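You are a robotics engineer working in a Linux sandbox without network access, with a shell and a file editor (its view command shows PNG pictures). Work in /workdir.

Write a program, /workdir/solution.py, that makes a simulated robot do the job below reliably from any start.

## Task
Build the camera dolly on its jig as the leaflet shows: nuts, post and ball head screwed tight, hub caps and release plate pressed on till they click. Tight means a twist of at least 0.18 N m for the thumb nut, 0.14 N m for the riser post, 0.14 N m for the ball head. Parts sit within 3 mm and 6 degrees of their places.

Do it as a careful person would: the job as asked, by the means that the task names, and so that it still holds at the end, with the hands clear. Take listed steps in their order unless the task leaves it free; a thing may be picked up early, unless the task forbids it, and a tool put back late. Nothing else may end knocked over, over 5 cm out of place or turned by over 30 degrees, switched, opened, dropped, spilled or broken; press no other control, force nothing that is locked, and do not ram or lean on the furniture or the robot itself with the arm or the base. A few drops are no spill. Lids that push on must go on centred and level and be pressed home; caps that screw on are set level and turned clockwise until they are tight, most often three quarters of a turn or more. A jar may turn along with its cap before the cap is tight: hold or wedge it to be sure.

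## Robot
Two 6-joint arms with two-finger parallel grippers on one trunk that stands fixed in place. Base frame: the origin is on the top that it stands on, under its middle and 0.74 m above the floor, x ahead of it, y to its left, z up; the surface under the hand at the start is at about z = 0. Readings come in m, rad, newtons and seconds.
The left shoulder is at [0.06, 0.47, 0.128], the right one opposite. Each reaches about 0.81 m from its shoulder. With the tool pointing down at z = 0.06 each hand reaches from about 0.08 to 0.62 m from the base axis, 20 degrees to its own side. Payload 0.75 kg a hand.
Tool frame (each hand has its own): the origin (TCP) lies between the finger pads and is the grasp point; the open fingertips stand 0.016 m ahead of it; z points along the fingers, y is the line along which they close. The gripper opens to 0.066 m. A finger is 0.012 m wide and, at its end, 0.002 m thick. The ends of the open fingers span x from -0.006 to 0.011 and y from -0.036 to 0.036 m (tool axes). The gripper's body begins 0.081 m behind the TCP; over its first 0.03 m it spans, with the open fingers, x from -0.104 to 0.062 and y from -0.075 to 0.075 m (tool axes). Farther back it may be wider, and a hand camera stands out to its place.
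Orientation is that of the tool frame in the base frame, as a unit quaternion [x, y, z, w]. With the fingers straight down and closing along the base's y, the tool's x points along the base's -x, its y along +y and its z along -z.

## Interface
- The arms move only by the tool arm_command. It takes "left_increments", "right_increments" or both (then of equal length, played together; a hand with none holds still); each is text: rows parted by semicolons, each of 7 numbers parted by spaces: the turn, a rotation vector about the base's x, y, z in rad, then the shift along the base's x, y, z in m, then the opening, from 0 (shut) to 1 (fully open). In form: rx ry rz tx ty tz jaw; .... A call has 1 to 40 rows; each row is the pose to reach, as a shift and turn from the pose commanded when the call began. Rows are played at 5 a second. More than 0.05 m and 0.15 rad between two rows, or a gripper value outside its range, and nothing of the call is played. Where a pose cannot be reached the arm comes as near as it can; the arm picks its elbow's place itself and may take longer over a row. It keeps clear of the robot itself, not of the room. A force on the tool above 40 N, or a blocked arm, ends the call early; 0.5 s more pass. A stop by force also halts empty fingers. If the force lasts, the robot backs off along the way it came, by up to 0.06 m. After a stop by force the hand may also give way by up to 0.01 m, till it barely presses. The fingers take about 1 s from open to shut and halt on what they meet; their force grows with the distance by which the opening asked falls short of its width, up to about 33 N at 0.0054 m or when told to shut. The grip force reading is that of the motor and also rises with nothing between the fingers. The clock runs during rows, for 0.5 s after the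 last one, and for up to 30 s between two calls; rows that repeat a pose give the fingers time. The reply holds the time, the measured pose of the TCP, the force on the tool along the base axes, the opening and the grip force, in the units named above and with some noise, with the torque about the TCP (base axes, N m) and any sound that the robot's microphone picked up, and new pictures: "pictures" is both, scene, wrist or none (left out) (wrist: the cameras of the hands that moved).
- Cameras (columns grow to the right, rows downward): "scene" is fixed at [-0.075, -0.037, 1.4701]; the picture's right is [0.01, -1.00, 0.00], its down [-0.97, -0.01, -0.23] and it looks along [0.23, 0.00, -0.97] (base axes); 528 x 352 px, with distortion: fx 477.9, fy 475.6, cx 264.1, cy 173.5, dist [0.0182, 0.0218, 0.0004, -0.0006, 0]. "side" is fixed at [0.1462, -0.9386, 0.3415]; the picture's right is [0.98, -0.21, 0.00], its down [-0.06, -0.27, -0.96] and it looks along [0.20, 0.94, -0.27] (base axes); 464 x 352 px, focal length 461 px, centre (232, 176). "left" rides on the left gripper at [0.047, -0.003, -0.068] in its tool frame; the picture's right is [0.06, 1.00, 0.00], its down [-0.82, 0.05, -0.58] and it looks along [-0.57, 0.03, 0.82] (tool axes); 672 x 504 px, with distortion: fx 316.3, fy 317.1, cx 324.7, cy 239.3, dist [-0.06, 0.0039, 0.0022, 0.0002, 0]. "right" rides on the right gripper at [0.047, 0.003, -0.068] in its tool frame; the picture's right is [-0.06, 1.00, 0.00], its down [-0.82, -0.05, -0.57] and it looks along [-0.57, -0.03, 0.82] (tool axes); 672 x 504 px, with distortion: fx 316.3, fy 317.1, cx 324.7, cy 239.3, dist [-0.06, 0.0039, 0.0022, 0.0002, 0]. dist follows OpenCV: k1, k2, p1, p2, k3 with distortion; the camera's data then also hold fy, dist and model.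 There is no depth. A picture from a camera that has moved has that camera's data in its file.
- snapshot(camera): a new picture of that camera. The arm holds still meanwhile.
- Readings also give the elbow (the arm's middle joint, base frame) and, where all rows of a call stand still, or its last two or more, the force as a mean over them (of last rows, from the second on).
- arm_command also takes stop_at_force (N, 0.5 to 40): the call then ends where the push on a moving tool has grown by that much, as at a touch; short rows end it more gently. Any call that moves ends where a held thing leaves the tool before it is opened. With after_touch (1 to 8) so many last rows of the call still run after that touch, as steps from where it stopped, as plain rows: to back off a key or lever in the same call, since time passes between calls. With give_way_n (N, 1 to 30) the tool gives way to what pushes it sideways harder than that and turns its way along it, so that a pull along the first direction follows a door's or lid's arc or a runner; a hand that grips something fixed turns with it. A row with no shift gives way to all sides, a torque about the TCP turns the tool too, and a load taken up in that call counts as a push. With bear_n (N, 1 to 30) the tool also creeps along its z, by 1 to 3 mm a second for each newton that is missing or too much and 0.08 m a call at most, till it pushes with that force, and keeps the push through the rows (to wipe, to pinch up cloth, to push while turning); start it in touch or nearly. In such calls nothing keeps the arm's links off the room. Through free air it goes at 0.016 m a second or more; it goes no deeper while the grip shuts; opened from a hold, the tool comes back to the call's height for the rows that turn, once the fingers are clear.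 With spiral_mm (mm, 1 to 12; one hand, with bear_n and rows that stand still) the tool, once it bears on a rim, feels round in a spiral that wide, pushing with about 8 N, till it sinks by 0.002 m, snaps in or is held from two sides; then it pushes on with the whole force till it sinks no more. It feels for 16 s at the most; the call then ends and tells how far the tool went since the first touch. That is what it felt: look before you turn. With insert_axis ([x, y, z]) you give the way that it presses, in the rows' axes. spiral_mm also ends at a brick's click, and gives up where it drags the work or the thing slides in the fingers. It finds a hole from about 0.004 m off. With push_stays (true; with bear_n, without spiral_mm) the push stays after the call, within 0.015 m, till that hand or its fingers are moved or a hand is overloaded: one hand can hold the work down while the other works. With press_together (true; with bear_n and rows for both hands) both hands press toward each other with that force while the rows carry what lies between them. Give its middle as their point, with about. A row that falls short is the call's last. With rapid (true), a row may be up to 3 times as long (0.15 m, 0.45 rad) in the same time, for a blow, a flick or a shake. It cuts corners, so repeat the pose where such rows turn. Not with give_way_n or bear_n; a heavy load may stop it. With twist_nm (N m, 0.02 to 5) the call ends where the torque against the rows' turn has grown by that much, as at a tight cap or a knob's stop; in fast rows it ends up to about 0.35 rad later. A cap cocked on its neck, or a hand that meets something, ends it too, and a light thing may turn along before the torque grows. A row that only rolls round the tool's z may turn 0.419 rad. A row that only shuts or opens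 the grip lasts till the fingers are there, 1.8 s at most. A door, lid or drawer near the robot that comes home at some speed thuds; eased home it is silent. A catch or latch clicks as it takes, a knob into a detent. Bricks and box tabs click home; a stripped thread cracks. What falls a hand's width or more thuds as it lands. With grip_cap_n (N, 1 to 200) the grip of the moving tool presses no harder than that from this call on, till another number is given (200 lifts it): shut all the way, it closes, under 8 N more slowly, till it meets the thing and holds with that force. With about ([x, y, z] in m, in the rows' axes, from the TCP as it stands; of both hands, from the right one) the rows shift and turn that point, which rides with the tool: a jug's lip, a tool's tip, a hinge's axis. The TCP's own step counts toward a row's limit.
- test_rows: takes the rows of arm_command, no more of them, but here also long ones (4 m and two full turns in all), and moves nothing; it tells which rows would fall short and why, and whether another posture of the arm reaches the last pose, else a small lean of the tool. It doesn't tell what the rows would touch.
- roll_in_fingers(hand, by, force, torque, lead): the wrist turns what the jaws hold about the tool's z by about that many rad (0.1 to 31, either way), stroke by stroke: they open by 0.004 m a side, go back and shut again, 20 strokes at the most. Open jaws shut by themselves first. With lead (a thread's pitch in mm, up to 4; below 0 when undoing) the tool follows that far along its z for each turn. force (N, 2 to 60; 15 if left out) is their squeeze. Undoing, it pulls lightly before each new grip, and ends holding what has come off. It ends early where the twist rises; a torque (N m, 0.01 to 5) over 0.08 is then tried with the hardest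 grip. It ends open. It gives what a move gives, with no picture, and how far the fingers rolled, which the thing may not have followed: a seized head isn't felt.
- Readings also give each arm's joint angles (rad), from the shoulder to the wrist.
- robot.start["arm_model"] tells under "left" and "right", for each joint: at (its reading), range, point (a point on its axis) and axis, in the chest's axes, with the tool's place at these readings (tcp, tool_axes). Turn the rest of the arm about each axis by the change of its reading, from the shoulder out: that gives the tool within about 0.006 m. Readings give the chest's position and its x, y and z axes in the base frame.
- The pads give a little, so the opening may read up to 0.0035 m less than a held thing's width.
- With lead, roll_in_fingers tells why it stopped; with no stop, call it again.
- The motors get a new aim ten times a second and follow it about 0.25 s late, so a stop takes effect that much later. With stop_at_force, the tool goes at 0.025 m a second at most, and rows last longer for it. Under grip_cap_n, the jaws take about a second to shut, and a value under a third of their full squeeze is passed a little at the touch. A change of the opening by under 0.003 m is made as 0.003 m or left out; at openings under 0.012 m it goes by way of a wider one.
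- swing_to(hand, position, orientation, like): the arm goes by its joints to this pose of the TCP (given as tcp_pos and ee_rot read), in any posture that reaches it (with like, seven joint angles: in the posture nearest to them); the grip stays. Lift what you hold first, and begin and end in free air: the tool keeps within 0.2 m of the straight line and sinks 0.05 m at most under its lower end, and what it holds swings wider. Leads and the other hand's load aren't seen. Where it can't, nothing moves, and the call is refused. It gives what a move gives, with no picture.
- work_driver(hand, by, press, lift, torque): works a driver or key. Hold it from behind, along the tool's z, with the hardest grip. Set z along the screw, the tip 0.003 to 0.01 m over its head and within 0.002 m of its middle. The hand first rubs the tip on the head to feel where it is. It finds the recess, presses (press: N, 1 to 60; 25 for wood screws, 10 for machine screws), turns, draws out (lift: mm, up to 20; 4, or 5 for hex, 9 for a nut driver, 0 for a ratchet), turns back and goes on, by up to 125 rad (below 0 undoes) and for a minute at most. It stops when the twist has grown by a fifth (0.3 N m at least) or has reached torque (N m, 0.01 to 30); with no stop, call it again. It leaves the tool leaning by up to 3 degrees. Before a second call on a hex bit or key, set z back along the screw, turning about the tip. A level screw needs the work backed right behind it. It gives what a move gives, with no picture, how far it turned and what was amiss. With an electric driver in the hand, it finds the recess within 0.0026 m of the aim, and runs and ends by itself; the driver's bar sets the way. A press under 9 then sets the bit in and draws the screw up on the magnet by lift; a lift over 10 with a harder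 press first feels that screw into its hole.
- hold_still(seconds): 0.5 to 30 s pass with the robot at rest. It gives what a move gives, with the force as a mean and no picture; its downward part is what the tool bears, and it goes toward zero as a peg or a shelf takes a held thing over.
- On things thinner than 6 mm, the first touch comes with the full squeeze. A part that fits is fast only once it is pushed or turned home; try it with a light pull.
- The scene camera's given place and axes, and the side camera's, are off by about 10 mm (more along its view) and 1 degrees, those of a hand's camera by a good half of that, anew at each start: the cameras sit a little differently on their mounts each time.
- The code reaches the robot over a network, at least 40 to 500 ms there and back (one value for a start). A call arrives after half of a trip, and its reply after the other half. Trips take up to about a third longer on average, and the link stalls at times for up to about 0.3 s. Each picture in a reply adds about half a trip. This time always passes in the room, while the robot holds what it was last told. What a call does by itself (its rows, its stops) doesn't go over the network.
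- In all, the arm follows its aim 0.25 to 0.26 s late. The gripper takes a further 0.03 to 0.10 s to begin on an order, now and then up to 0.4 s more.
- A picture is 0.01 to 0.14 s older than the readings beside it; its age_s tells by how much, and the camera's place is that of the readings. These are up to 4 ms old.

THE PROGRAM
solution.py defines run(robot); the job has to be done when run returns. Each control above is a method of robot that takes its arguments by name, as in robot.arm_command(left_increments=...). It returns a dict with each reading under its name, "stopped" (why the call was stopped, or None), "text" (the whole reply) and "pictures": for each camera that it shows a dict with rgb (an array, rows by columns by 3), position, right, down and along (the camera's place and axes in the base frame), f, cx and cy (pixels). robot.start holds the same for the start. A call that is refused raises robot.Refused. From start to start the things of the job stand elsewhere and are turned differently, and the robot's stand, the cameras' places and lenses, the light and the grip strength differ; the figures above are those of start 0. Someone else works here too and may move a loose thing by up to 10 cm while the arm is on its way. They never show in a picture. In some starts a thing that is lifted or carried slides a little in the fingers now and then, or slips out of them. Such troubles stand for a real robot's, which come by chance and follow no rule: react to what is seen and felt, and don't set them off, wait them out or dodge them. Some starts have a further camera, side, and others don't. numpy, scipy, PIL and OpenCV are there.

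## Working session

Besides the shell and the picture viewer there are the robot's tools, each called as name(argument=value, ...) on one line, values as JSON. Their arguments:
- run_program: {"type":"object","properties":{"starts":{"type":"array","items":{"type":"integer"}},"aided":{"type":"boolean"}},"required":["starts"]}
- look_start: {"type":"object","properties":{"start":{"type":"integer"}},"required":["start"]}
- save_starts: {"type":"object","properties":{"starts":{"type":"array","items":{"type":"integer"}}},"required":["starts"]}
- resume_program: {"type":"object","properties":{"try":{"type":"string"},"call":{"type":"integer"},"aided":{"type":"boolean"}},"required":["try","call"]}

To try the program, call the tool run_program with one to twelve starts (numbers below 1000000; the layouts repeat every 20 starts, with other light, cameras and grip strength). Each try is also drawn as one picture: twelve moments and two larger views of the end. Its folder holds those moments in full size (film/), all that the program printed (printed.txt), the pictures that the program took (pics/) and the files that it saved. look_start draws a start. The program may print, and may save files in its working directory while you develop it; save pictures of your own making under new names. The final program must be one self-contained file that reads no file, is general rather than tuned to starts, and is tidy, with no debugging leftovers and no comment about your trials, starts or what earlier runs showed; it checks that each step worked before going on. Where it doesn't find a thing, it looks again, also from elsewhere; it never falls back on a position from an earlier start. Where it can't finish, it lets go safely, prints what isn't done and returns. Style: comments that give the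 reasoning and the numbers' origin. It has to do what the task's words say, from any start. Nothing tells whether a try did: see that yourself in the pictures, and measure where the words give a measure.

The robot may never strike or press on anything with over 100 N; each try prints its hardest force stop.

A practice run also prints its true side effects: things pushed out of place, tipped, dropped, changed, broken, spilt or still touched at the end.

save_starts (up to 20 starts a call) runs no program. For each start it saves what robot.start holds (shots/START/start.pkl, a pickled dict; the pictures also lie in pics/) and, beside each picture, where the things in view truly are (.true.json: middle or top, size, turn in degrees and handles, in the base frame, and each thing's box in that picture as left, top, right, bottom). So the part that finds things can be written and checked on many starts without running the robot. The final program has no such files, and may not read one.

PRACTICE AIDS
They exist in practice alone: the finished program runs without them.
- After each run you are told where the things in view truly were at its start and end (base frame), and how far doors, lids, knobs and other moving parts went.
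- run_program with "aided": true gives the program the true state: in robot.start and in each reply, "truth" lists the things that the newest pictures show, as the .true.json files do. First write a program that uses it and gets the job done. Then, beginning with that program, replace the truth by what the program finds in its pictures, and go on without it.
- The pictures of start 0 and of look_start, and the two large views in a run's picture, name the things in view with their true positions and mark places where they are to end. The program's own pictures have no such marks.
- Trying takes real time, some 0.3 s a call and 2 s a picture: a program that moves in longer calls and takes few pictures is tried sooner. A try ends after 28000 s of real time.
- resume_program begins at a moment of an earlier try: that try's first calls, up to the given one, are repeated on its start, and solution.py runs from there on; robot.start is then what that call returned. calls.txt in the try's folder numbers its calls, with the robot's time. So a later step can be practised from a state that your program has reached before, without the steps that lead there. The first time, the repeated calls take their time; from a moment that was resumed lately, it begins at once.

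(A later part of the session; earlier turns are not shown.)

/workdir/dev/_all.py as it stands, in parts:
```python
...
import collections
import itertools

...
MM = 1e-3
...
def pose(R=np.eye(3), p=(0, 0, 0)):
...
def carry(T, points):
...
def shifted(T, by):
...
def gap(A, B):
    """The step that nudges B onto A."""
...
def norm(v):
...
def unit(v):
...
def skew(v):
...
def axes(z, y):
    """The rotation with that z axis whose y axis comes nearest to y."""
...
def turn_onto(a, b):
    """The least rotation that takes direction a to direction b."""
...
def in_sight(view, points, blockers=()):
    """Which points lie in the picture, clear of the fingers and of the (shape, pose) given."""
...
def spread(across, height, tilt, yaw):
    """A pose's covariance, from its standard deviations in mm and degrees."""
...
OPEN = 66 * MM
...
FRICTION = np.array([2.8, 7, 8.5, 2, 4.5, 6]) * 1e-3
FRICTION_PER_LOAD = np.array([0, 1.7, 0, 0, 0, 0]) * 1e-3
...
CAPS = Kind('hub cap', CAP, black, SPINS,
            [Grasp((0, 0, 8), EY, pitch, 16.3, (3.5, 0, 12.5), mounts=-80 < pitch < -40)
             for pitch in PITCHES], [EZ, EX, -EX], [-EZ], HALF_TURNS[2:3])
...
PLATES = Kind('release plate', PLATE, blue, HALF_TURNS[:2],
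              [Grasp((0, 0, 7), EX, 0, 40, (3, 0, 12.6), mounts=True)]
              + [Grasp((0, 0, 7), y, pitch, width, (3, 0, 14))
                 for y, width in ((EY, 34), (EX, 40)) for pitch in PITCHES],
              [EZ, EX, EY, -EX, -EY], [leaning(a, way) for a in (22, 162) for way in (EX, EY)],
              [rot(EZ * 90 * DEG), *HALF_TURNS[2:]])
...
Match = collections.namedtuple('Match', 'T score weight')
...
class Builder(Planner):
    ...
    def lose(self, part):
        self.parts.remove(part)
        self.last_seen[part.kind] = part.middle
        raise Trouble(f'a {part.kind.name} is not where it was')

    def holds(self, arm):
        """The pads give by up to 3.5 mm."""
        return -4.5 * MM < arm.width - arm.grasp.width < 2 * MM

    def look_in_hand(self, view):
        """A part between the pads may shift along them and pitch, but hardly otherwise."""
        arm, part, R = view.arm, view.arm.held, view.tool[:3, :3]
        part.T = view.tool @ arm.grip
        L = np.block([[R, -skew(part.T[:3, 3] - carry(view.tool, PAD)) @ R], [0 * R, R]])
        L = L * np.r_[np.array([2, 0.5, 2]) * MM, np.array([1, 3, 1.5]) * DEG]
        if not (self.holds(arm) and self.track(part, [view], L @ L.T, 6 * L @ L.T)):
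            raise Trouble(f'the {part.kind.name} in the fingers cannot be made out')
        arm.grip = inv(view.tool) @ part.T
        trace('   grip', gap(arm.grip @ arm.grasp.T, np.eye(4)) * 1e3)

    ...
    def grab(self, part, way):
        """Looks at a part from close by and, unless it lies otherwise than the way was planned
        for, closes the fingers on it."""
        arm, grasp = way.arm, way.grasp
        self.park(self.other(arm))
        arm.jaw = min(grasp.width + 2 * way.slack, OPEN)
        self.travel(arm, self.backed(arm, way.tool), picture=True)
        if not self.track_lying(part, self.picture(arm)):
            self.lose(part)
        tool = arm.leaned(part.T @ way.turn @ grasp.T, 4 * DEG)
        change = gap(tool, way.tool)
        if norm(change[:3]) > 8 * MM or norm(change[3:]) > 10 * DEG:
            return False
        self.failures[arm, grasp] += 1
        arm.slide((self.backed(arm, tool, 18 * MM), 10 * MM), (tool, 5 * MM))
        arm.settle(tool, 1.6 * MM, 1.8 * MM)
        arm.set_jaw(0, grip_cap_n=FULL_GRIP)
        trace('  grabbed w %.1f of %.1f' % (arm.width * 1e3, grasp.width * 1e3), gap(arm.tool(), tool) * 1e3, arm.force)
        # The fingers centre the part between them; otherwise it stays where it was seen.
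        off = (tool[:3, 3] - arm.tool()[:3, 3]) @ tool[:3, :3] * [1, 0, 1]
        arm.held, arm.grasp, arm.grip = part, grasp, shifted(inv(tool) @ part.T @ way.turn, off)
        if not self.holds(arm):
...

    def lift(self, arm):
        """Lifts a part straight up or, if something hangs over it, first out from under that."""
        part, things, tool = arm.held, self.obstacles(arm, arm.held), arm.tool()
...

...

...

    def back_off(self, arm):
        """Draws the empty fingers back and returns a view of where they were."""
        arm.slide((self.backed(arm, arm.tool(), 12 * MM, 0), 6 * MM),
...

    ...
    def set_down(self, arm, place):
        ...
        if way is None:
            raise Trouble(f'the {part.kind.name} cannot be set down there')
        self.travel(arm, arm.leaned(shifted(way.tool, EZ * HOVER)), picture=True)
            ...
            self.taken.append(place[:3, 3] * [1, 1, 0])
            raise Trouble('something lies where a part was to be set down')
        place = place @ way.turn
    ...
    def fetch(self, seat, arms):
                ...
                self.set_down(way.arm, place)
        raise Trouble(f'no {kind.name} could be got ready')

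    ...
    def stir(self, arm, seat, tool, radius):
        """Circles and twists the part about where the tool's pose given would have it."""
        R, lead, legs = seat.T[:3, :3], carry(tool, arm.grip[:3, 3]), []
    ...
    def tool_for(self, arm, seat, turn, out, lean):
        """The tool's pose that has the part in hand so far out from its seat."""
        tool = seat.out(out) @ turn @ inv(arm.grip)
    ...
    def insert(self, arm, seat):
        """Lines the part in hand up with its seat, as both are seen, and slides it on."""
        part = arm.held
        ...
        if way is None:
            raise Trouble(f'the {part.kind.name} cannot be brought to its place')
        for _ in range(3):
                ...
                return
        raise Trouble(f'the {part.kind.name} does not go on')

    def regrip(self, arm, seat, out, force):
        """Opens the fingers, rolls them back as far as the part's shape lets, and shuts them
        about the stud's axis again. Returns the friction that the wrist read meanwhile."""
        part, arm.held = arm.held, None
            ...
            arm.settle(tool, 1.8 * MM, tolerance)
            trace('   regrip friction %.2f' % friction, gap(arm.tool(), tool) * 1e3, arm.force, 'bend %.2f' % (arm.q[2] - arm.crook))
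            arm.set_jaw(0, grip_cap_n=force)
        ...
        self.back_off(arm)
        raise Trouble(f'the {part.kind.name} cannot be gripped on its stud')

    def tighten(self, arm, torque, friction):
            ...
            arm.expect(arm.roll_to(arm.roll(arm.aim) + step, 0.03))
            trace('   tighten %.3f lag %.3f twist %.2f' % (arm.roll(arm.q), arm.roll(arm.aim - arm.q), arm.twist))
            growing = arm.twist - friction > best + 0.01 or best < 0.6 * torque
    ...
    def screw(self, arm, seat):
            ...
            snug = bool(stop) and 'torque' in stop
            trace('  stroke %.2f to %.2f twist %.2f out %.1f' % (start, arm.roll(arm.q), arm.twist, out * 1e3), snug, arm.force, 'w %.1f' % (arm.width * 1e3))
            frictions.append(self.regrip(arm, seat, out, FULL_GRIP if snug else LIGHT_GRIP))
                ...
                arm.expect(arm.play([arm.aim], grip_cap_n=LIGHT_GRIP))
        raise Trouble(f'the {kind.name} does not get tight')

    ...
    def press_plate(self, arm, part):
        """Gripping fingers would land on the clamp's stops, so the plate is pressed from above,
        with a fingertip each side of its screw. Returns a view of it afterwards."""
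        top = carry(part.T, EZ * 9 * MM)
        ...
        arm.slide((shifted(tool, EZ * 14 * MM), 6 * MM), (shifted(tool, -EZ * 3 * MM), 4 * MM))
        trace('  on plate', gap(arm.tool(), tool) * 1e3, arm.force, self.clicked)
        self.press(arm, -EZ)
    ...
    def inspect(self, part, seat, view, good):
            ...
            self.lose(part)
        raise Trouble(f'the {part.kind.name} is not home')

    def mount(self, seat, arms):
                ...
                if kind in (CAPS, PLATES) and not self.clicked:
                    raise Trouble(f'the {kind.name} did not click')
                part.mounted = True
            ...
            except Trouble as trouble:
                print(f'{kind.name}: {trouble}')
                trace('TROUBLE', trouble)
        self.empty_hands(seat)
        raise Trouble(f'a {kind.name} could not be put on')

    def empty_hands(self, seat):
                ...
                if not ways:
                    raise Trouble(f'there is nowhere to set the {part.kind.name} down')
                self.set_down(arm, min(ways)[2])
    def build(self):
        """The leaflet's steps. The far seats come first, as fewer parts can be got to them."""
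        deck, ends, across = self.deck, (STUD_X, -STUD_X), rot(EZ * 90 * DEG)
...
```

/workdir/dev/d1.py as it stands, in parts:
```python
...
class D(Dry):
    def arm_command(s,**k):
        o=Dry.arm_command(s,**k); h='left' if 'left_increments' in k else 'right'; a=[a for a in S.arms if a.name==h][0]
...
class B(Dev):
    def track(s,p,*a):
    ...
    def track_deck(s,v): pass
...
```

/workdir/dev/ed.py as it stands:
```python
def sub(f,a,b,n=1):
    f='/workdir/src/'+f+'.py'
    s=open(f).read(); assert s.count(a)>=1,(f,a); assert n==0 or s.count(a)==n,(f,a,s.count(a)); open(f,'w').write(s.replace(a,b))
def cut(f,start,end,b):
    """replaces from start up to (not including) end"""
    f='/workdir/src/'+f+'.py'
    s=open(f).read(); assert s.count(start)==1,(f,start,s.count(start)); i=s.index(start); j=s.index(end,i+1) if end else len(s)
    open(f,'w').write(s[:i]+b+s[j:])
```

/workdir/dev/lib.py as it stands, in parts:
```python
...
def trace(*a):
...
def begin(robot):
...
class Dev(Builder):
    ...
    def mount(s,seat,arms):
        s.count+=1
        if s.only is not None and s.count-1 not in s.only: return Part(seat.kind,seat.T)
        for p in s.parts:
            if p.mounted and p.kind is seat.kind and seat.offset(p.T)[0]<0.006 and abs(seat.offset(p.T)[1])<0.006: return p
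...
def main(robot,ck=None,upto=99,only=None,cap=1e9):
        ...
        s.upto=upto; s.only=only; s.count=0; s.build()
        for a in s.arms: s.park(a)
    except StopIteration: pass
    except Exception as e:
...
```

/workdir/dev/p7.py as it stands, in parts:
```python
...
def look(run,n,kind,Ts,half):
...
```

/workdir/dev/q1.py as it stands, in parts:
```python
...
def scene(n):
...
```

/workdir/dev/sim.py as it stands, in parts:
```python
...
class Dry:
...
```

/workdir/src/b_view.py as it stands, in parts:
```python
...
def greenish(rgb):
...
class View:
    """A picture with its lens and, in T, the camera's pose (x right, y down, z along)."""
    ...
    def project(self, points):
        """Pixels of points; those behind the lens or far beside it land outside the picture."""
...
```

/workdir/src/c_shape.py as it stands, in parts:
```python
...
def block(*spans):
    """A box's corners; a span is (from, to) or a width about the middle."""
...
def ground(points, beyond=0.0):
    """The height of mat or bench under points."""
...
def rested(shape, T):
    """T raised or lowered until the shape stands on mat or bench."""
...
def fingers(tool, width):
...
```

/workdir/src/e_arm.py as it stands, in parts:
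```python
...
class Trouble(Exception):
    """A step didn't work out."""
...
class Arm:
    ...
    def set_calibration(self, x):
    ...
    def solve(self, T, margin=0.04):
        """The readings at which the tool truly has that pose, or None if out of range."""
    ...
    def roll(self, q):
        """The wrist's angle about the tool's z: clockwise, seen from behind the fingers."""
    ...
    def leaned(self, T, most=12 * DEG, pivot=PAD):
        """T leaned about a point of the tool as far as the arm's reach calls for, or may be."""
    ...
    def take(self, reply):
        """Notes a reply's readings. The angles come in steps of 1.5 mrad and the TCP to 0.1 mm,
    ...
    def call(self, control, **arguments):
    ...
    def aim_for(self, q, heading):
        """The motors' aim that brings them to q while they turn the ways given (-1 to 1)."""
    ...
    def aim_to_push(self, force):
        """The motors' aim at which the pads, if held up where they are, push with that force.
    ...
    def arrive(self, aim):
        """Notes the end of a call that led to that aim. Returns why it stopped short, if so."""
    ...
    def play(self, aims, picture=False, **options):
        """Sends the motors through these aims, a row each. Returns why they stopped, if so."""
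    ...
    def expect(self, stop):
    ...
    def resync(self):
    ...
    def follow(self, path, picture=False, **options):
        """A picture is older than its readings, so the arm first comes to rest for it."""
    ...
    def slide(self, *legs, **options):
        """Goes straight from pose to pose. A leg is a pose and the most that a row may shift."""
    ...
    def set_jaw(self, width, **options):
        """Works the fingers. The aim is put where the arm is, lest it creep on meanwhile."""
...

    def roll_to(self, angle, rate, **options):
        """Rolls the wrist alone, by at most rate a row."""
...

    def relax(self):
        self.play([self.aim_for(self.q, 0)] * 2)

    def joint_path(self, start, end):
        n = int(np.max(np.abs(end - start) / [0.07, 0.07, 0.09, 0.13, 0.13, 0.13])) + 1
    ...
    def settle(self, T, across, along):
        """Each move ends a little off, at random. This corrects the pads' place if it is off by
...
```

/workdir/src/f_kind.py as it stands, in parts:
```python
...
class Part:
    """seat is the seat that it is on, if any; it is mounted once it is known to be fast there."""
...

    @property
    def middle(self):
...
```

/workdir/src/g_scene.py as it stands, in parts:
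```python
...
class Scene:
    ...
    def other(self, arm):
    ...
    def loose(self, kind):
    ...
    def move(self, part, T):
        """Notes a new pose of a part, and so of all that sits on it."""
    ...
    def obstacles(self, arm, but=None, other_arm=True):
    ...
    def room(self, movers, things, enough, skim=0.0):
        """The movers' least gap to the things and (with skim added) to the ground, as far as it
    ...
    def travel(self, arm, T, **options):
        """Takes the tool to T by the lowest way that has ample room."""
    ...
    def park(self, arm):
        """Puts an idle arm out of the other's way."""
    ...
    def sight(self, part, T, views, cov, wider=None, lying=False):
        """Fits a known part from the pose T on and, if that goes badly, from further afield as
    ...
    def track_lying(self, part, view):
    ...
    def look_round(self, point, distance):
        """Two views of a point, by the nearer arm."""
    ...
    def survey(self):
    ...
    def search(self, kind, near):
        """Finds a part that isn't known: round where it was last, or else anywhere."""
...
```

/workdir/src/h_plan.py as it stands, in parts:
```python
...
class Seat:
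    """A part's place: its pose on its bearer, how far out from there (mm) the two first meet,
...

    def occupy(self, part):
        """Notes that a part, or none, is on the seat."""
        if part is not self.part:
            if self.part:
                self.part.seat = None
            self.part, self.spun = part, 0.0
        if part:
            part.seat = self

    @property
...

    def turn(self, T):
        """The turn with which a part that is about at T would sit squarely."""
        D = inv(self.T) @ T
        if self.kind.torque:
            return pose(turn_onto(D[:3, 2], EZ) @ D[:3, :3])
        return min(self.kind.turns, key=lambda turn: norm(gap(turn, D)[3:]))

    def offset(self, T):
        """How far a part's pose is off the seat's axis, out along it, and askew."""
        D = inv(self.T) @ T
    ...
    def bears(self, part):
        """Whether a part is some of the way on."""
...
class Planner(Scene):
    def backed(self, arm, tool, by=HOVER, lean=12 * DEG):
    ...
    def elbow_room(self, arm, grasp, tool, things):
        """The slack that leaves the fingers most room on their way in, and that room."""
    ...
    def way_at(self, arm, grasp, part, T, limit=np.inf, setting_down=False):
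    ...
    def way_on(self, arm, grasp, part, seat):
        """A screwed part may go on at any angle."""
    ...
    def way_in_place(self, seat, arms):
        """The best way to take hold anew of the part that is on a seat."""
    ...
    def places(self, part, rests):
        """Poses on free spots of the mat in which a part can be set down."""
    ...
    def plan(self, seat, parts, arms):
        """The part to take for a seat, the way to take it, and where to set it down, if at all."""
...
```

```bash
cd /workdir/dev; python - <<'E'
from ed import *
cut('h_plan','    def occupy(self, part):','    @property','''    def occupy(self, part):
        """Notes that a part, or none, is on the seat."""
        if self.part:
            self.part.seat = None
        self.part = part
        if part:
            part.seat = self

''')
cut('h_plan','    def turn(self, T):','    def offset(','''    def turn(self, T):
        """The turn with which a part that is about at T would sit squarely."""
        D, middle = inv(self.T) @ T, self.kind.shape.middle
        if not (self.kind.round or self.kind.torque):
            return min(self.kind.turns, key=lambda turn: norm(gap(turn, D)[3:]))
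        R = turn_onto(D[:3, 2], EZ * np.sign(D[2, 2])) @ D[:3, :3]
        return pose(R, middle - R @ middle)

''')
cut('e_arm','    def roll_to(self','    def relax','''    def roll_to(self, angle, rate, push=None, **options):
        """Rolls the wrist alone, by at most rate a row, pushing with a force if one is given."""
        start = self.aim if push is None else self.aim_to_push(push)
        by = angle - self.roll(start)
        n = int(abs(by) / rate - 1e-6) + 1
        return self.play([start + np.eye(6)[5] * self.sense[5] * by * k / n
                          for k in range(1, n + 1)], **options)

''')
cut('e_arm','    def relax(self):','    def joint_path','')
E
cat > /workdir/src/i_build.py <<'E'


# ---------------------------------------------------------------------------------------------
# Taking parts up and setting them down
# ---------------------------------------------------------------------------------------------

# N. The firm grip slips on a round part before it can overtighten it, and the light one lets a
# wheel swivel into line with its pin.
FULL_GRIP, FIRM_GRIP, LIGHT_GRIP = 200, 20, 12


class Handler(Planner):
    def forget(self, part):
        self.parts.remove(part)
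        self.last_seen[part.kind] = part.middle
        if part.seat:
            part.seat.occupy(None)

    def lose(self, part):
        self.forget(part)
        raise Trouble(f'a {part.kind.name} is not where it was')

    def holds(self, arm):
        """The pads give by up to 3.5 mm."""
        return -4.5 * MM < arm.width - arm.grasp.width < 2 * MM

    def look_in_hand(self, view):
        """A part between the pads may shift along them and pitch, but hardly otherwise. Returns
        if it was made out."""
        arm, part, R = view.arm, view.arm.held, view.tool[:3, :3]
        part.T = view.tool @ arm.grip
        L = np.block([[R, -skew(part.T[:3, 3] - carry(view.tool, PAD)) @ R], [0 * R, R]])
        L = L * np.r_[np.array([2, 0.5, 2]) * MM, np.array([1, 3, 1.5]) * DEG]
        found = self.holds(arm) and self.track(part, [view], L @ L.T, 6 * L @ L.T)
        arm.grip = inv(view.tool) @ part.T
        trace('   grip', gap(arm.grip @ arm.grasp.T, np.eye(4)) * 1e3)
        return found

    def look_at_seat(self, seat, views):
        """Places a seat by what bears it, from the deck up. Each mounted part is fitted anew
        from its own seat, level and home, so that errors don't pile up from look to look."""
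        bearer = seat.bearer
        if bearer is self.deck:
            return self.track_deck(views)
        below = bearer.seat
        self.look_at_seat(below, views)
        found = self.sight(bearer, below.T @ below.turn(bearer.T), views,
                           spread(1, 0.05, 0.05, 1.5))
        if found.score > FOUND:
            self.move(bearer, shifted(found.T, -below.T[:3, 2] * below.offset(found.T)[1]))

    def look_on_seat(self, seat, views):
        """Finds how the part on a seat sits. One view tells depth poorly, so the part is taken
        to be on the seat's axis unless it fits clearly better off it. Returns if it was found."""
        part, R = seat.part, seat.T[:3, :3]
        self.look_at_seat(seat, views)
        L = np.kron(np.eye(2), R) * np.r_[np.array([0.5, 0.5, 2]) * MM, np.array([1, 1, 3]) * DEG]
        best = max((self.sight(part, seat.out(out) @ seat.turn(part.T), views, L @ L.T)
                    for out in (0, np.clip(seat.offset(part.T)[1], 3 * MM, seat.entry))),
                   key=lambda f: f.score)
        if best.score < 0.62:
            cov = spread(1.5, 1.5, 1.5, 3)
            free = self.sight(part, part.T, views, cov, 4 * cov)
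            best = free if free.score > best.score + 0.1 else best
        if best.score > FOUND:
            part.T = best.T
        trace('on seat', part.kind.name, '%.2f' % best.score, np.array(seat.offset(part.T)) * [1e3, 1e3, 1 / DEG])
        return best.score > FOUND

    def grab(self, part, way):
        """Looks at a part from close by and, unless it lies otherwise than the way was planned
        for, closes the fingers on it."""
        arm, grasp, seat = way.arm, way.grasp, part.seat
        self.park(self.other(arm))
        arm.jaw = min(grasp.width + 2 * way.slack, OPEN)
        self.travel(arm, self.backed(arm, way.tool), picture=True)
        view = self.picture(arm)
        if not (self.look_on_seat(seat, [view]) if seat else self.track_lying(part, view)):
            self.lose(part)
        if seat and not seat.bears(part):
            seat.occupy(None)
        tool = arm.leaned(part.T @ way.turn @ grasp.T, 4 * DEG)
        change = gap(tool, way.tool)
        if norm(change[:3]) > 8 * MM or norm(change[3:]) > 10 * DEG:
            return False
        self.failures[arm, grasp] += 1
        arm.slide((self.backed(arm, tool, 18 * MM), 10 * MM), (tool, 5 * MM))
        arm.settle(tool, 1.6 * MM, (1.2 if part.kind in (CAPS, PLATES) else 1.8) * MM)
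        arm.set_jaw(0, grip_cap_n=FULL_GRIP)
        trace('  grabbed w %.1f of %.1f' % (arm.width * 1e3, grasp.width * 1e3), gap(arm.tool(), tool) * 1e3, arm.force)
        # The fingers centre the part between them; otherwise it stays where it was seen.
        off = (tool[:3, 3] - arm.tool()[:3, 3]) @ tool[:3, :3] * [1, 0, 1]
        arm.held, arm.grasp, arm.grip = part, grasp, shifted(inv(tool) @ part.T @ way.turn, off)
        if not self.holds(arm):
            self.let_go(arm)
            self.lose(part)
        self.failures[arm, grasp] -= 1
        return True

    def lift(self, arm):
        """Lifts a part straight up or, if something hangs over it, first out from under that."""
        part, things, tool = arm.held, self.obstacles(arm, arm.held), arm.tool()
        movers = [(part.shape, part.T), *fingers(tool, arm.width)]

        def ease(shift):
            stages = [shift * k / 4 for k in (1, 2, 3, 4)]
            stages += [shift + EZ * up for up in np.arange(6, 60, 6) * MM]
            return np.mean([min(3 * MM, 3 * room) for room in (
                self.room([(shape, shifted(T, by)) for shape, T in movers], things, 2 * MM)
                for by in stages)]) - norm(shift[:2]) / 300

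        shifts = [EZ * 28 * MM]
        if ease(shifts[0]) < 2.8 * MM:
            shifts += [spin @ np.array([aside, 0, up]) * MM for spin in SPINS[::2]
                       for aside, up in ((12, 20), (25, 12), (45, 10))]
        arm.slide((arm.leaned(shifted(tool, max(shifts, key=ease))), 7 * MM))

    def back_off(self, arm):
        """Draws the empty fingers back and returns a view of where they were."""
        arm.slide((self.backed(arm, arm.tool(), 12 * MM, 0), 6 * MM),
                  (self.backed(arm, arm.tool()), 12 * MM), picture=True)
        return self.picture(arm)

    def let_go(self, arm):
        slack, _ = self.elbow_room(arm, arm.grasp, arm.tool(),
                                   self.obstacles(arm, arm.held, other_arm=False))
        arm.held, width = None, max(arm.width, arm.grasp.width)
        arm.set_jaw(width + 2 * max(slack, 3 * MM), grip_cap_n=FULL_GRIP)
        return self.back_off(arm)

    def set_down(self, arm, place):
        part, grasp = arm.held, arm.grasp
        way = self.way_at(arm, grasp, part, place, setting_down=True)
        if way is None:
            raise Trouble(f'the {part.kind.name} cannot be set down there')
        self.travel(arm, arm.leaned(shifted(way.tool, EZ * HOVER)), picture=True)
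        view = self.picture(arm)
        self.look_in_hand(view)
        around = place[:3, 3] * [1, 1, 0] + EZ * MAT_Z + np.concatenate(
            [rod((d, 0)) for d in (20, 40, 60)])
        around = around[(ground(around, -3 * MM) > 0)
                        & in_sight(view, around, [(part.shape, part.T)])]
        x, y = view.project(around).astype(int).T
        if (~greenish(cv2.medianBlur(view.rgb, 15))[y, x]).sum() > 8:
            self.taken.append(place[:3, 3] * [1, 1, 0])
            raise Trouble('something lies where a part was to be set down')
        place = place @ way.turn
        tipped = place if grasp.tip is None else rested(part.shape, place @ grasp.tip)
        tool = arm.leaned(tipped @ inv(arm.grip), 4 * DEG)
        arm.slide((arm.leaned(shifted(tool, EZ * 10 * MM)), 10 * MM),
                  (shifted(tool, -EZ * 1.5 * MM), 3 * MM))
        trace('  down', gap(arm.tool(), tool) * 1e3, arm.force)
        view = self.let_go(arm)
        part.T = place
        if not self.track_lying(part, view):
            self.lose(part)

    def fetch(self, seat, arms):
        """Gets a part for a seat into a hand that can put it on, and returns that arm. A part
        that is on the seat already is held where it is."""
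        kind, part = seat.kind, None
        for _ in range(8):
            known = sum(p.kind is kind for p in self.parts)
            if known < COUNTS[kind] and (kind in self.last_seen or not self.loose(kind)):
                self.search(kind, self.last_seen.pop(kind, None))
            seat.occupy(seat.part or next(filter(seat.bears, self.loose(kind)), None))
            if seat.part:
                part, way, place = seat.part, self.way_in_place(seat, arms), None
            else:
                part, way, place = self.plan(seat, [part] if part else self.loose(kind), arms)
            if self.grab(part, way):
                if not part.seat:
                    self.lift(way.arm)
                if place is None:
                    return way.arm
                self.set_down(way.arm, place)
        raise Trouble(f'no {kind.name} could be got ready')

    def empty_hand(self, arm):
        """Lets go of a part where it is borne already, and otherwise sets it down on the mat: in
        one of the ways that it rests or, failing these, as it is held."""
        part = arm.held
        arm.set_jaw(0, grip_cap_n=FULL_GRIP)
        if arm.width < 3 * MM:
            arm.held = None
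            self.forget(part)
        elif part.seat or abs(rested(part.shape, part.T)[2, 3] - part.T[2, 3]) < 4 * MM:
            self.let_go(arm)
        else:
            for rests in (part.kind.rests, [part.T[2, :3]]):
                ways = [(self.way_at(arm, arm.grasp, part, T, setting_down=True), T)
                        for T in self.places(part, rests)]
                if any(way for way, _ in ways):
                    _, place = min((pair for pair in ways if pair[0]), key=lambda p: p[0].cost)
                    return self.set_down(arm, place)
            raise Trouble(f'there is nowhere to set the {part.kind.name} down')


# ---------------------------------------------------------------------------------------------
# Putting parts on
# ---------------------------------------------------------------------------------------------

ROLL_END = 2.95         # the wrist rolls 3.05 rad each way
QUICK_ROLL = 0.41       # the most that a row may roll
HARDEST_PUSH = 38       # N, just short of the robot's own stop


class Builder(Handler):
    @property
    def clicked(self):
        return any(arm.clicked for arm in self.arms)

    def tool_for(self, arm, seat, turn, out, lean):
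        """The tool's pose that has the part in hand so far out from its seat."""
        tool = seat.out(out) @ turn @ inv(arm.grip)
        return arm.leaned(tool, lean, carry(inv(tool), seat.out(out)[:3, 3]))

    def stir(self, arm, seat, tool, radius):
        """Circles and twists the part about where the tool's pose given would have it."""
        R, lead, legs = seat.T[:3, :3], carry(tool, arm.grip[:3, 3]), []
        for k in range(1, 17):
            a, size = k * np.pi / 4, min(k / 3, 1, (16 - k) / 4)
            twist = rot(R[:, 2] * 3 * DEG * size * np.sin(1.5 * a))
            round_about = R @ [np.cos(a), np.sin(a), 0] * radius * size
            legs.append((pose(twist, lead - twist @ lead + round_about) @ tool, 12 * MM))
        arm.slide(*legs)

    def slide_on(self, arm, seat, turn):
        """Slides the part in hand on, a few millimetres at a time so that it bears only lightly
        if it catches, and stirs it where it does. Returns if it went as far as it should."""
        part, axis, aside, caught = arm.held, seat.T[:3, 2], np.zeros(3), 0

        def tool_at(out):
            return shifted(self.tool_for(arm, seat, turn, out, 4.5 * DEG), aside)

        out = seat.offset(part.T)[1]
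        while out > seat.stop + 1.5 * MM and not self.clicked:
            goal = out - 6.5 * MM if part.seat and not caught else min(out, seat.entry) - 4.5 * MM
            goal = max(goal, seat.stop - 3 * MM)
            if caught > 2:
                return False
            if caught:
                self.stir(arm, seat, tool_at(goal), (0.2 + 1.2 * caught) * MM)
            else:
                arm.slide(*[(tool_at(seat.entry + 4 * MM), 5 * MM)] * (out > seat.entry + 5 * MM),
                          (tool_at(goal), 3 * MM))
            out = seat.offset(part.T)[1]
            trace('  pushed' if not caught else '  stirred', 'to %.1f' % (goal * 1e3), carry(inv(seat.T), (part.T @ inv(turn))[:3, 3]) * 1e3, '%.1f' % (seat.offset(part.T)[2] / DEG), arm.force)
            caught = caught + 1 if out > goal + 2.5 * MM else 0
            if out < seat.entry - 2 * MM:
                # Once it is on, the part tells better than the pictures where the axis is.
                seat.occupy(part)
                aside = (part.T @ inv(turn))[:3, 3] - seat.out(out)[:3, 3]
        seat.occupy(part)
        return True

    def insert(self, arm, seat):
        """Lines the part in hand up with its seat, as both are seen, and slides it on."""
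        part = arm.held
        grip = LIGHT_GRIP if part.kind is WHEELS else FULL_GRIP
        if part.seat and (seat.spun or self.slide_on(arm, seat, seat.turn(part.T))):
            return
        way = self.way_on(arm, arm.grasp, part, seat)
        if way is None:
            raise Trouble(f'the {part.kind.name} cannot be brought to its place')
        for _ in range(3):
            off, out, _ = seat.offset(part.T)
            if off < 6 * MM and out < seat.entry + 5 * MM:
                away = seat.T[:3, 2] * (seat.entry + 8 * MM - out)
                arm.slide((arm.leaned(shifted(arm.tool(), away), 2 * DEG), 5 * MM),
                          grip_cap_n=FULL_GRIP)
            seat.occupy(None)
            seat.spun = 0
            self.travel(arm, self.tool_for(arm, seat, way.turn, seat.entry + 14 * MM, 12 * DEG),
                        picture=True)
            view = self.picture(arm)
            if not self.look_in_hand(view):
                raise Trouble(f'the {part.kind.name} in the fingers cannot be made out')
            self.look_at_seat(seat, [view])
            if grip != FULL_GRIP:
                arm.expect(arm.play([arm.aim], grip_cap_n=grip))
            if self.slide_on(arm, seat, way.turn):
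                return
        raise Trouble(f'the {part.kind.name} does not go on')

    # -- screwing -----------------------------------------------------------------------------

    def regrip(self, arm, seat, force):
        """Opens the fingers, rolls them back as far as the part's shape lets, and shuts them
        about the stud's axis again. Returns the friction that the wrist read meanwhile."""
        part, arm.held = arm.held, None
        square, axis = not part.kind.round, seat.T[:3, 2]
        out = max(seat.stop - part.kind.lead * seat.spun / 2 / np.pi, 0)
        part.T = seat.out(out) @ seat.turn(part.T)
        back = arm.roll(arm.q) + ROLL_END
        back = back // (np.pi / 2) * np.pi / 2 if square else back
        R = rot(axis * back) @ turn_onto(arm.tool()[:3, 2], -axis) @ arm.tool()[:3, :3]
        # The fingers hold it a little nearer to its foot while it is still high on the thread,
        # which leaves them room for error both ways.
        tool = pose(R, seat.out(out / 2 + arm.grasp.T[2, 3])[:3, 3])
        tool, tolerance = arm.leaned(tool, 4.5 * DEG), 1.8 * MM + out / 3
        wide = OPEN if square else arm.grasp.width + 12 * MM
        arm.set_jaw(wide)
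        if square:      # its corners would catch the fingers
            arm.slide((self.backed(arm, arm.tool(), 18 * MM), 9 * MM))
        arm.expect(arm.roll_to(arm.roll(arm.q) - back, QUICK_ROLL))
        friction, miss = -arm.twist, gap(tool, arm.tool())
        if square or norm(miss[3:]) > 1.5 * DEG:
            arm.slide((tool, 6 * MM))
        for _ in range(3):
            arm.settle(tool, 1.8 * MM, tolerance)
            trace('   regrip friction %.2f' % friction, gap(arm.tool(), tool) * 1e3, arm.force, 'bend %.2f' % (arm.q[2] - arm.crook))
            arm.set_jaw(0, grip_cap_n=force)
            trace('   w %.1f' % (arm.width * 1e3), gap(arm.tool(), tool)[:3] * 1e3, arm.force, '%.2f' % arm.twist)
            # The square clamp's two widths differ by 3.3 mm.
            if (abs(arm.width - arm.grasp.width) < (6.5 if square else 4.5) * MM
                    and abs(gap(tool, arm.tool())[:3] @ axis) < tolerance + 1 * MM):
                arm.held, arm.grip = part, inv(arm.tool()) @ part.T
                return friction
            arm.set_jaw(wide)
        self.back_off(arm)
        raise Trouble(f'the {part.kind.name} cannot be gripped on its stud')

    def tighten(self, arm, seat, step, friction):
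        """Turns on by steps to nearly half as much again as the torque asked, which allows for
        the reading's noise (0.03 N m), or until the fingers slip. Returns if the part is tight."""
        start, twists = arm.roll(arm.q), [0]
        arm.expect(arm.play([arm.aim], grip_cap_n=FULL_GRIP))
        for _ in range(int(min(14, (ROLL_END - start) / step))):
            arm.expect(arm.roll_to(arm.roll(arm.aim) + step, step))
            twists.append(arm.twist - friction)
            trace('   tighten %.3f lag %.3f twist %.2f' % (arm.roll(arm.q), arm.roll(arm.aim - arm.q), arm.twist))
            if np.mean(twists[-2:]) > 1.45 * seat.kind.torque:
                return True
        seat.spun += arm.roll(arm.q) - start
        return np.mean(twists[-4:]) > 1.2 * seat.kind.torque

    def screw(self, arm, seat):
        """Turns the part down in strokes until it is snug, and tightens it. Returns if that took
        about as many turns as the thread has."""
        kind, frictions = seat.kind, []
        whole = 2 * np.pi * seat.stop / kind.lead
        # A stop on torque acts a quarter of a second late, so the last tenth is turned slowly:
        # the more so for post and head, whose torque rises by 6 N m a rad against a nut's 0.45.
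        slow, step = (0.14, 0.07) if kind is NUTS else (0.05, 0.018)
        most = max(seat.spun, whole) + 3 * np.pi
        arm.expect(arm.play([arm.aim], grip_cap_n=FIRM_GRIP))
        for _ in range(16):
            if seat.spun > most:
                break
            if arm.roll(arm.q) > ROLL_END - 0.4:
                frictions.append(self.regrip(arm, seat, FIRM_GRIP))
            start, free = arm.roll(arm.q), 0.91 * whole - seat.spun
            end, rate = (min(start + free, ROLL_END), QUICK_ROLL) if free > 0.4 else (ROLL_END, slow)
            # The push makes up for the shoulder's friction, so that the hand follows the thread.
            stop = arm.roll_to(end, rate, -10 * seat.T[:3, 2], twist_nm=0.1 + 0.04 * (free > 0.4))
            seat.spun += arm.roll(arm.q) - start
            trace('  stroke %.2f to %.2f twist %.2f spun %.1f' % (start, arm.roll(arm.q), arm.twist, seat.spun), bool(stop), arm.force, 'w %.1f' % (arm.width * 1e3), 'out %.1f' % (seat.offset(arm.held.T)[1] * 1e3))
            if stop and 'torque' in stop:
                if arm.roll(arm.q) > ROLL_END - 13 * step:
                    frictions.append(self.regrip(arm, seat, FULL_GRIP))
                friction = np.clip(np.median(frictions or [0]), 0.04, 0.1)
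                if self.tighten(arm, seat, step, friction):
                    return seat.spun > 0.85 * whole
                stop = arm.play([arm.aim], grip_cap_n=FIRM_GRIP)
            arm.expect(stop)
        raise Trouble(f'the {kind.name} does not get tight')

    # -- pressing -----------------------------------------------------------------------------

    def play_together(self, aims):
        """Takes each arm to its aim, in one call. Returns if that was stopped."""
        first, *others = aims
        rows = {name: text for arm, aim in aims.items()
                for name, text in arm.rows([(arm.aim + aim) / 2, aim, aim]).items()}
        first.call('arm_command', **rows, pictures='none')
        for arm in others:
            arm.take(first.reply)
        return any([arm.arrive(aim) for arm, aim in aims.items()])

    def press(self, directions):
        """Has each arm push its way, harder and harder, until there is a click. The last push
        runs into the robot's own stop, which lets a little more force through for a moment."""
        starts = {arm: arm.tool() for arm in directions}
        forces = dict.fromkeys(directions, 12.0)
        for left in range(9, 0, -1):
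            if self.clicked or any(norm(gap(arm.tool(), T)[:3]) > 10 * MM
                                   for arm, T in starts.items()):
                break
            stop = self.play_together({arm: arm.aim_to_push(way * forces[arm])
                                       for arm, way in directions.items()})
            for arm in directions:
                trace('   press', arm.name, '%.0f' % forces[arm], gap(arm.tool(), starts[arm]) * 1e3, arm.force, self.clicked, 'w %.1f' % (arm.width * 1e3))
                forces[arm] += 12 if left == 2 else min(7, HARDEST_PUSH - norm(arm.force))
            if stop:
                break
        self.play_together({arm: arm.aim_for(arm.q, 0) for arm in directions})

    def press_cap(self, arm, seat):
        """The push that a cap takes would slide the mat, so the other hand pushes back, with a
        fingertip each side of the far wheel's hub."""
        brace, outward, axle = self.other(arm), seat.T[:3, 2], seat.bearer.seat.bearer
        face = 2 * axle.middle - seat.T[:3, 3]
        R = axes(unit(outward - 1.2 * EZ), np.cross(outward, EZ))
        R = R if R[2, 0] > 0 else R @ rot(EZ * np.pi)
        tool = pose(R, face - R @ np.array([9, 0, 16]) * MM)
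        brace.jaw = 26 * MM
        self.travel(brace, shifted(tool, -outward * 25 * MM))
        try:
            brace.slide((shifted(tool, outward * 2 * MM), 5 * MM))
            trace('  braced', gap(brace.tool(), tool) * 1e3, brace.force)
            self.press({arm: -outward, brace: outward})
        finally:
            brace.slide((shifted(tool, -outward * 25 * MM), 8 * MM))

    def press_plate(self, arm, part):
        """Gripping fingers would land on the clamp's stops, so the plate is pressed from above,
        with a fingertip each side of its screw."""
        top, tip = carry(part.T, EZ * 9 * MM), np.array([3, 0, 16]) * MM

        def effort(tool):
            q = arm.solve(tool, 0.2)
            return np.inf if q is None else np.abs(q - arm.q).max()

        tool = min((arm.leaned(pose(R, top - R @ tip), 4 * DEG, tip) for R in SPINS @ DOWN),
                   key=effort)
        arm.jaw = 18 * MM
        arm.slide((arm.leaned(shifted(tool, EZ * 14 * MM)), 6 * MM),
                  (shifted(tool, -EZ * 3 * MM), 4 * MM))
        trace('  on plate', gap(arm.tool(), tool) * 1e3, arm.force, self.clicked)
        self.press({arm: -EZ})
        self.back_off(arm)

    # -- the job ------------------------------------------------------------------------------

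    def inspect(self, seat, view, good):
        """Checks how a part sits. Two more views are taken before it is given up."""
        part = seat.part
        if self.look_on_seat(seat, [view]) and good(part):
            return
        if not self.look_on_seat(seat, [view, *self.look_round(part.middle, 0.15)]):
            self.lose(part)
        if not good(part):
            seat.occupy(part if seat.bears(part) else None)
            raise Trouble(f'the {part.kind.name} is not home')

    def put_on(self, seat, arms):
        """Marks the part as mounted if it has clicked, has come tight at the end of its thread,
        or is seen to be home."""
        kind, arm = seat.kind, self.fetch(seat, arms)
        part = arm.held
        self.insert(arm, seat)
        if kind.torque:
            part.mounted = self.screw(arm, seat)
        elif kind is CAPS and not self.clicked:
            self.press_cap(arm, seat)
        view = self.let_go(arm)
        if kind is PLATES and not self.clicked:
            self.inspect(seat, view, seat.rests)
            self.press_plate(arm, part)
        if kind in (CAPS, PLATES) and not self.clicked:
            raise Trouble(f'the {kind.name} did not click')
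        if not (part.mounted or self.clicked):
            self.inspect(seat, view, seat.is_home)
        part.mounted = True

    def mount(self, seat, arms):
        """Puts a part on a seat and makes it fast, starting anew after trouble. Returns it."""
        kind, attempts = seat.kind, 7
        for arm in self.arms:
            arm.clicked = False
        while True:
            part, holder = seat.part, next((arm for arm in self.arms if arm.held), None)
            if part and not holder and (part.mounted or self.clicked and kind in (CAPS, PLATES)):
                part.T = seat.T @ seat.turn(part.T) if kind is HEADS else seat.T
                part.mounted = True
                return part
            if attempts < -2 * bool(holder):
                raise Trouble(f'a {kind.name} could not be put on')
            try:
                if holder:
                    self.empty_hand(holder)
                else:
                    self.put_on(seat, arms)
            except Trouble as trouble:
                print(f'{kind.name}: {trouble}')
                trace('TROUBLE', trouble)
                attempts -= 1

    def build(self):
        """The leaflet's steps. The far seats come first, as fewer parts can be got to them."""
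        deck, ends, across = self.deck, (STUD_X, -STUD_X), rot(EZ * 90 * DEG)
        axles = [self.mount(Seat(AXLES, deck, pose(across, [x, 0, CHANNEL_Z]), 27.5), self.arms)
                 for x in ends]
        for x in ends:
            self.mount(Seat(NUTS, deck, pose(p=[x, 0, CHANNEL_Z + 16 * MM]), 11.5, 6.5), self.arms)
        wheels = []
        for axle, arm in itertools.product(axles, self.arms):
            outward = EX * arm.side
            T = pose(axes(outward, EY), (outward * 35 + EZ * 8) * MM)
            wheels.append((self.mount(Seat(WHEELS, axle, T, 32.3), [arm]), arm))
        for wheel, arm in wheels:
            self.mount(Seat(CAPS, wheel, pose(p=EZ * 22.3 * MM), 10, 3), [arm])
        post = self.mount(Seat(POSTS, deck, pose(p=EZ * DECK_Z), 8.5, 4.8), self.arms)
        head = self.mount(Seat(HEADS, post, pose(p=EZ * 36 * MM), 8, 4.8), self.arms)
        self.mount(Seat(PLATES, head, pose(p=EZ * 52.5 * MM), 4, 1.5), self.arms)

    def withdraw(self):
        """Leaves both hands open and clear of the work."""
        for arm in self.arms:
            try:
                if arm.held:    # no way was found to set it down: lower it until it touches
                    self.park(arm)
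                    arm.follow(arm.joint_path(arm.q, arm.solve(shifted(arm.tool(), -EZ * 0.14), 0)),
                               stop_at_force=15)
                    self.let_go(arm)
                arm.jaw = OPEN
                self.park(arm)
            except Trouble as trouble:
                print(trouble)


def run(robot):
    builder = Builder(robot)
    try:
        builder.survey()
        builder.build()
    except Trouble as trouble:
        missing = collections.Counter(COUNTS) - collections.Counter(
            part.kind for part in builder.parts if part.mounted)
        print(f'Stopped, as {trouble}. Not mounted:',
              ', '.join(f'{count} x {kind.name}' for kind, count in missing.items()))
    builder.withdraw()
E
cd /workdir/dev; cat d1.py q1.py | head -80
```

```text
from q1 import *
from sim import Dry
import lib,os
os.makedirs('/tmp/dry',exist_ok=True); os.chdir('/tmp/dry')
n=int(sys.argv[1]); s0=scene(n)
class D(Dry):
    def arm_command(s,**k):
        o=Dry.arm_command(s,**k); h='left' if 'left_increments' in k else 'right'; a=[a for a in S.arms if a.name==h][0]
        o[h+'_gripper_width']=a.jaw if a.jaw else cur[0]
        o['stopped']='the torque grew' if 'twist_nm' in k and np.random.rand()<0.3 else None
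        o[h+'_moment']=[0,0,0.5*(a.jaw==0)*(np.random.rand()<0.7)]; o['text']='heard: snap' if np.random.rand()<0.5 else ''
        return o
cur=[0]
class B(Dev):
    def track(s,p,*a):
        if p.kind in (AXLES,WHEELS) and not p.mounted and s.seat.bears(p) and all(a.held is not p for a in s.arms): p.T=s.seat.T
        return True
    def mount(s,seat,arms): s.seat=seat; return Dev.mount(s,seat,arms)
    def track_deck(s,v): pass
    def grab(s,part,way): cur[0]=way.grasp.width; return Dev.grab(s,part,way)
_o=Seat.offset; Seat.offset=lambda s,T:(lambda r:(r[0],r[1] if abs(r[1])>0.0068 else 0,r[2]))(_o(s,T))
lib.greenish=lambda rgb: np.ones(rgb.shape[:2],bool)
View.grid_points=lambda s:None
lib.FRICTION[:]=0; lib.FRICTION_PER_LOAD[:]=0
r=begin(D(n)); S=B(r); S.parts=s0.parts; S.leaflet=s0.leaflet
for a,b in zip(S.arms,s0.arms): a.set_calibration(b.calibration); a.resync()
S.build(); print(r.t,r.n,time.process_time())
# planner on true layouts
from p1 import *
import lib
K={k.name:k for k in COUNTS}
def scene(n):
    st=pickle.load(open(f'/workdir/shots/{n}/start.pkl','rb')); s=Planner(Fake(st))
    for f in glob.glob(f'/workdir/shots/{n%20}/pics/*.true.json'):
        for t in json.load(open(f))['things']:
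            if 'deck' in t['name']: org=np.array(t['centre'])*[1,1,0]
    for a in s.arms:
        x=np.zeros(24); x[18:21]=-org; a.set_calibration(x)
    s.leaflet=pose(p=[0.205,0,0])
    for t in truth(n):
        k=[k for k in COUNTS if k.name in t['name']]
        if not k: continue
        k=k[0]; yaw,tilt=t['yaw']*DEG,t['tilt']*DEG; c=t['centre']
        if k in (WHEELS,CAPS): R=axes(EY*np.sign(c[1]),EX)
        else:
            best=[]
            for az in np.arange(0,360,10)*DEG:
                R=rot(np.array([np.cos(az),np.sin(az),0])*tilt)@rot(EZ*(yaw if k is not HEADS else az)); T=pose(R,c-R@k.shape.middle)
                best.append((round(abs(rested(k.shape,T)[2,3]-T[2,3])*500)+0.01*abs(np.angle(np.exp(1j*(az-yaw)))),az,R))
            R=min(best)[2]
            if k is AXLES and t['tilt']==90: R=rot(EZ*yaw)@rot(EX*90*DEG)
        s.parts.append(Part(k,rested(k.shape,pose(R,c-R@k.shape.middle))))
    return s
def seats(s):
    d=s.deck; ax=[]
    for x in (1,-1): yield Seat(AXLES,d,pose(rot(EZ*90*DEG),[x*STUD_X,0,CHANNEL_Z]),0.0275),s.arms
    for x in (1,-1): yield Seat(NUTS,d,pose(p=[x*STUD_X,0,0.0575]),0.0115),s.arms
    for k,y in ((WHEELS,35),(CAPS,57.5)):
      for x in (1,-1):
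        for a in s.arms: yield Seat(k,d,pose(axes(EY*a.side,EX),[x*STUD_X,y*MM*a.side,0.0495]),0.01),[a]
    yield Seat(POSTS,d,pose(p=[0,0,DECK_Z]),0.0085),s.arms
    yield Seat(HEADS,d,pose(p=[0,0,DECK_Z+0.036]),0.008),s.arms
    yield Seat(PLATES,d,pose(rot(EZ*np.random.rand()*6),p=[0,0,DECK_Z+0.036+0.0525]),0.004),s.arms
if __name__=='__main__':
  lib.trace=lambda *a: out.append('%s%s/%s%s'%(a[1][-4:],a[2],a[3],a[4][0]))
  for n in map(int,sys.argv[1:]):
    s=scene(n); out=[]; t0=time.process_time()
    for seat,arms in seats(s):
        try:
            parts=s.loose(seat.kind)
            for _ in range(4):
                part,way,place=s.plan(seat,parts,arms); parts=[part]
                if place is None: break
                part.T=place
        except Trouble as e: out.append('FAIL '+seat.kind.name); part=parts[0]
        part.T=seat.T; part.mounted=True
    print(n,'cpu %.0f'%(time.process_time()-t0),*out)
```

```bash
cd /workdir/dev; grep -h heard ../runs/01*/trace.txt | sed 's/^[^]]*] *//' | sort | uniq -c | sort -rn | head -8; python - <<'E'
from ed import *
sub('i_build','''            part, holder = seat.part, next((arm for arm in self.arms if arm.held), None)
''','''            holder = next((arm for arm in self.arms if arm.held), None)
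            if holder and (self.clicked or seat.bears(holder.held)):
                seat.occupy(holder.held)
            part = seat.part
''')
cut('i_build','''                if arm.held:    # no way''','''                arm.jaw = OPEN''','''                if arm.held and not arm.held.seat:      # no spot was found to set it down
                    self.park(arm)
                    drop = gap(rested(arm.held.shape, arm.held.T), arm.held.T)[:3]
                    with contextlib.suppress(Trouble):      # a touch ends the move early
                        arm.slide((shifted(arm.tool(), drop), 5 * MM), stop_at_force=15)
                if arm.held:
                    self.let_go(arm)
''')
sub('a_head','import itertools','import contextlib\nimport itertools')
sub('i_build','''        most = max(seat.spun, whole) + 3 * np.pi
''','''        # Strokes that the part evidently didn't follow (it is seen to 1.5 mm) don't count.
        sunk = seat.stop - seat.offset(arm.held.T)[1] + 1.5 * MM
        seat.spun = np.clip(2 * np.pi * sunk / kind.lead, 0, seat.spun)
        most = max(seat.spun, whole) + 3 * np.pi
''')
E
python - <<'E'
s=open('/workdir/dev/lib.py').read()
s=s.replace("if s.only is not None and s.count-1 not in s.only: return Part(seat.kind,seat.T)","if s.only is not None and s.count-1 not in s.only:\n            p=Part(seat.kind,seat.T); p.seat=seat; return p")
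s=s.replace("        for a in s.arms: s.park(a)\n","        s.withdraw()\n")
open('/workdir/dev/lib.py','w').write(s)
E
cat sim.py | head -60
```

```text
      4 ['heard: snap']
"""kinematic stand-in for the robot, to catch errors before a real try"""
from lib import *
class Dry:
    class Refused(Exception): pass
    def __init__(s,n):
        s.start=pickle.load(open(f'/workdir/shots/{n}/start.pkl','rb')); s.o=dict(s.start); s.a={h:Arm(Fake(s.start),h) for h in ('left','right')}
        s.T={h:a.chain(a.q)[0] for h,a in s.a.items()}
    def out(s,h,T,pic):
        a=s.a[h]; q=a.unchain(T); q=q+SAG*a.load(q); s.T[h]=T; s.o=dict(s.o); s.o[h+'_joint angles']=np.insert(q,2,0); s.o[h+'_tcp_pos']=a.chain(q)[0][:3,3]
        p=dict(s.start['pictures'][h]); p['rgb']=p['rgb']*0+50; s.o['pictures']={h:p} if pic else {}; return s.o
    def swing_to(s,hand,position,orientation,like): s.o['t']+=0.9; return s.out(hand,pose(Rotation.from_quat(orientation).as_matrix(),position),False)
    def arm_command(s,**k):
        h='left' if 'left_increments' in k else 'right'; R=np.array([[float(x) for x in r.split()] for r in k[h+'_increments'].split(';')])
        d=np.diff(np.r_[np.zeros((1,7)),R],axis=0); assert np.linalg.norm(d[:,3:6],axis=1).max()<0.05; s.o['t']+=0.2*len(R)+0.5
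        return s.out(h,nudged(s.T[h],np.r_[R[-1,3:6],R[-1,:3]]),k.get('pictures')=='wrist')
```

```bash
cd /workdir/dev; cat > d1.py <<'E'
from q1 import *
from sim import Dry
import lib,os
os.makedirs('/tmp/dry',exist_ok=True); os.chdir('/tmp/dry')
n=int(sys.argv[1]); s0=scene(n); np.random.seed(n)
class D(Dry):
    def arm_command(s,**k):
        hs=[h for h in ('left','right') if h+'_increments' in k]
        for h in hs:
            o=Dry.arm_command(s,**{x:v for x,v in k.items() if 'incr' not in x or h in x}); a=[a for a in S.arms if a.name==h][0]
            o[h+'_gripper_width']=a.jaw if a.jaw else cur[0]
            o[h+'_moment']=[0,0,0.5*(a.jaw==0)*(np.random.rand()<0.7)]
        o['stopped']='the torque grew' if 'twist_nm' in k and k['twist_nm']<0.11 and np.random.rand()<0.7 else None
        o['text']='heard: snap' if S.seat and S.seat.kind in (CAPS,PLATES) and S.pressing and np.random.rand()<0.5 else ''
        return o
cur=[0]
class B(Dev):
    seat=None; pressing=False
    def sight(s,p,T,*a,**k): return Match(T,0.8,10)
    def mount(s,seat,arms): s.seat=seat; return Dev.mount(s,seat,arms)
    def track_deck(s,v): pass
    def press(s,d):
        s.pressing=True; Dev.press(s,d); s.pressing=False
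    def grab(s,part,way): cur[0]=way.grasp.width; return Dev.grab(s,part,way)
lib.greenish=lambda rgb: np.ones(rgb.shape[:2],bool)
View.grid_points=lambda s:None
lib.FRICTION[:]=0; lib.FRICTION_PER_LOAD[:]=0; lib.COMPLIANCE[:]*=0.01
r=begin(D(n)); S=B(r); S.parts=s0.parts; S.leaflet=s0.leaflet
for a,b in zip(S.arms,s0.arms): a.set_calibration(b.calibration); a.resync()
S.build(); S.withdraw(); print(r.t,r.n,time.process_time())
E
timeout 500 python d1.py 18 2>&1 | tail -20; grep -E "plan|TROUB" /tmp/dry/trace.txt | cut -c1-120
```

```text
             ~~~~~~~~~~^^^^^^^^^^^^^^^^^^^^^^^^^^^^^^^^^^^^^^^^^^^^^^^^^^^^^^^^^^^^^^^^^^^^^
  File "/workdir/dev/d1.py", line 20, in mount
    def mount(s,seat,arms): s.seat=seat; return Dev.mount(s,seat,arms)
                                                ~~~~~~~~~^^^^^^^^^^^^^
  File "/workdir/dev/lib.py", line 99, in mount
    return Builder.mount(s,seat,arms)
           ~~~~~~~~~~~~~^^^^^^^^^^^^^
  File "/workdir/dev/_all.py", line 2138, in mount
    self.put_on(seat, arms)
    ~~~~~~~~~~~^^^^^^^^^^^^
  File "/workdir/dev/_all.py", line 2103, in put_on
    self.insert(arm, seat)
    ~~~~~~~~~~~^^^^^^^^^^^
  File "/workdir/dev/_all.py", line 1930, in insert
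    if self.slide_on(arm, seat, way.turn):
       ~~~~~~~~~~~~~^^^^^^^^^^^^^^^^^^^^^
  File "/workdir/dev/_all.py", line 1893, in slide_on
    arm.slide(*[(tool_at(seat.entry + 4 * MM), 5 * MM)] * (out > seat.entry + 5 * MM),
               ~~~~~~~~~~~~~~~~~~~~~~~~~~~~~~~~~~~~~~~~~^~~~~~~~~~~~~~~~~~~~~~~~~~~~~
TypeError: can't multiply sequence by non-int of type 'numpy.bool'
[2 2] plan axle 0 0.6 right pick 0.2 slack 5.0 tilt 15 [ 114.00 -203.00   19.00] None
```

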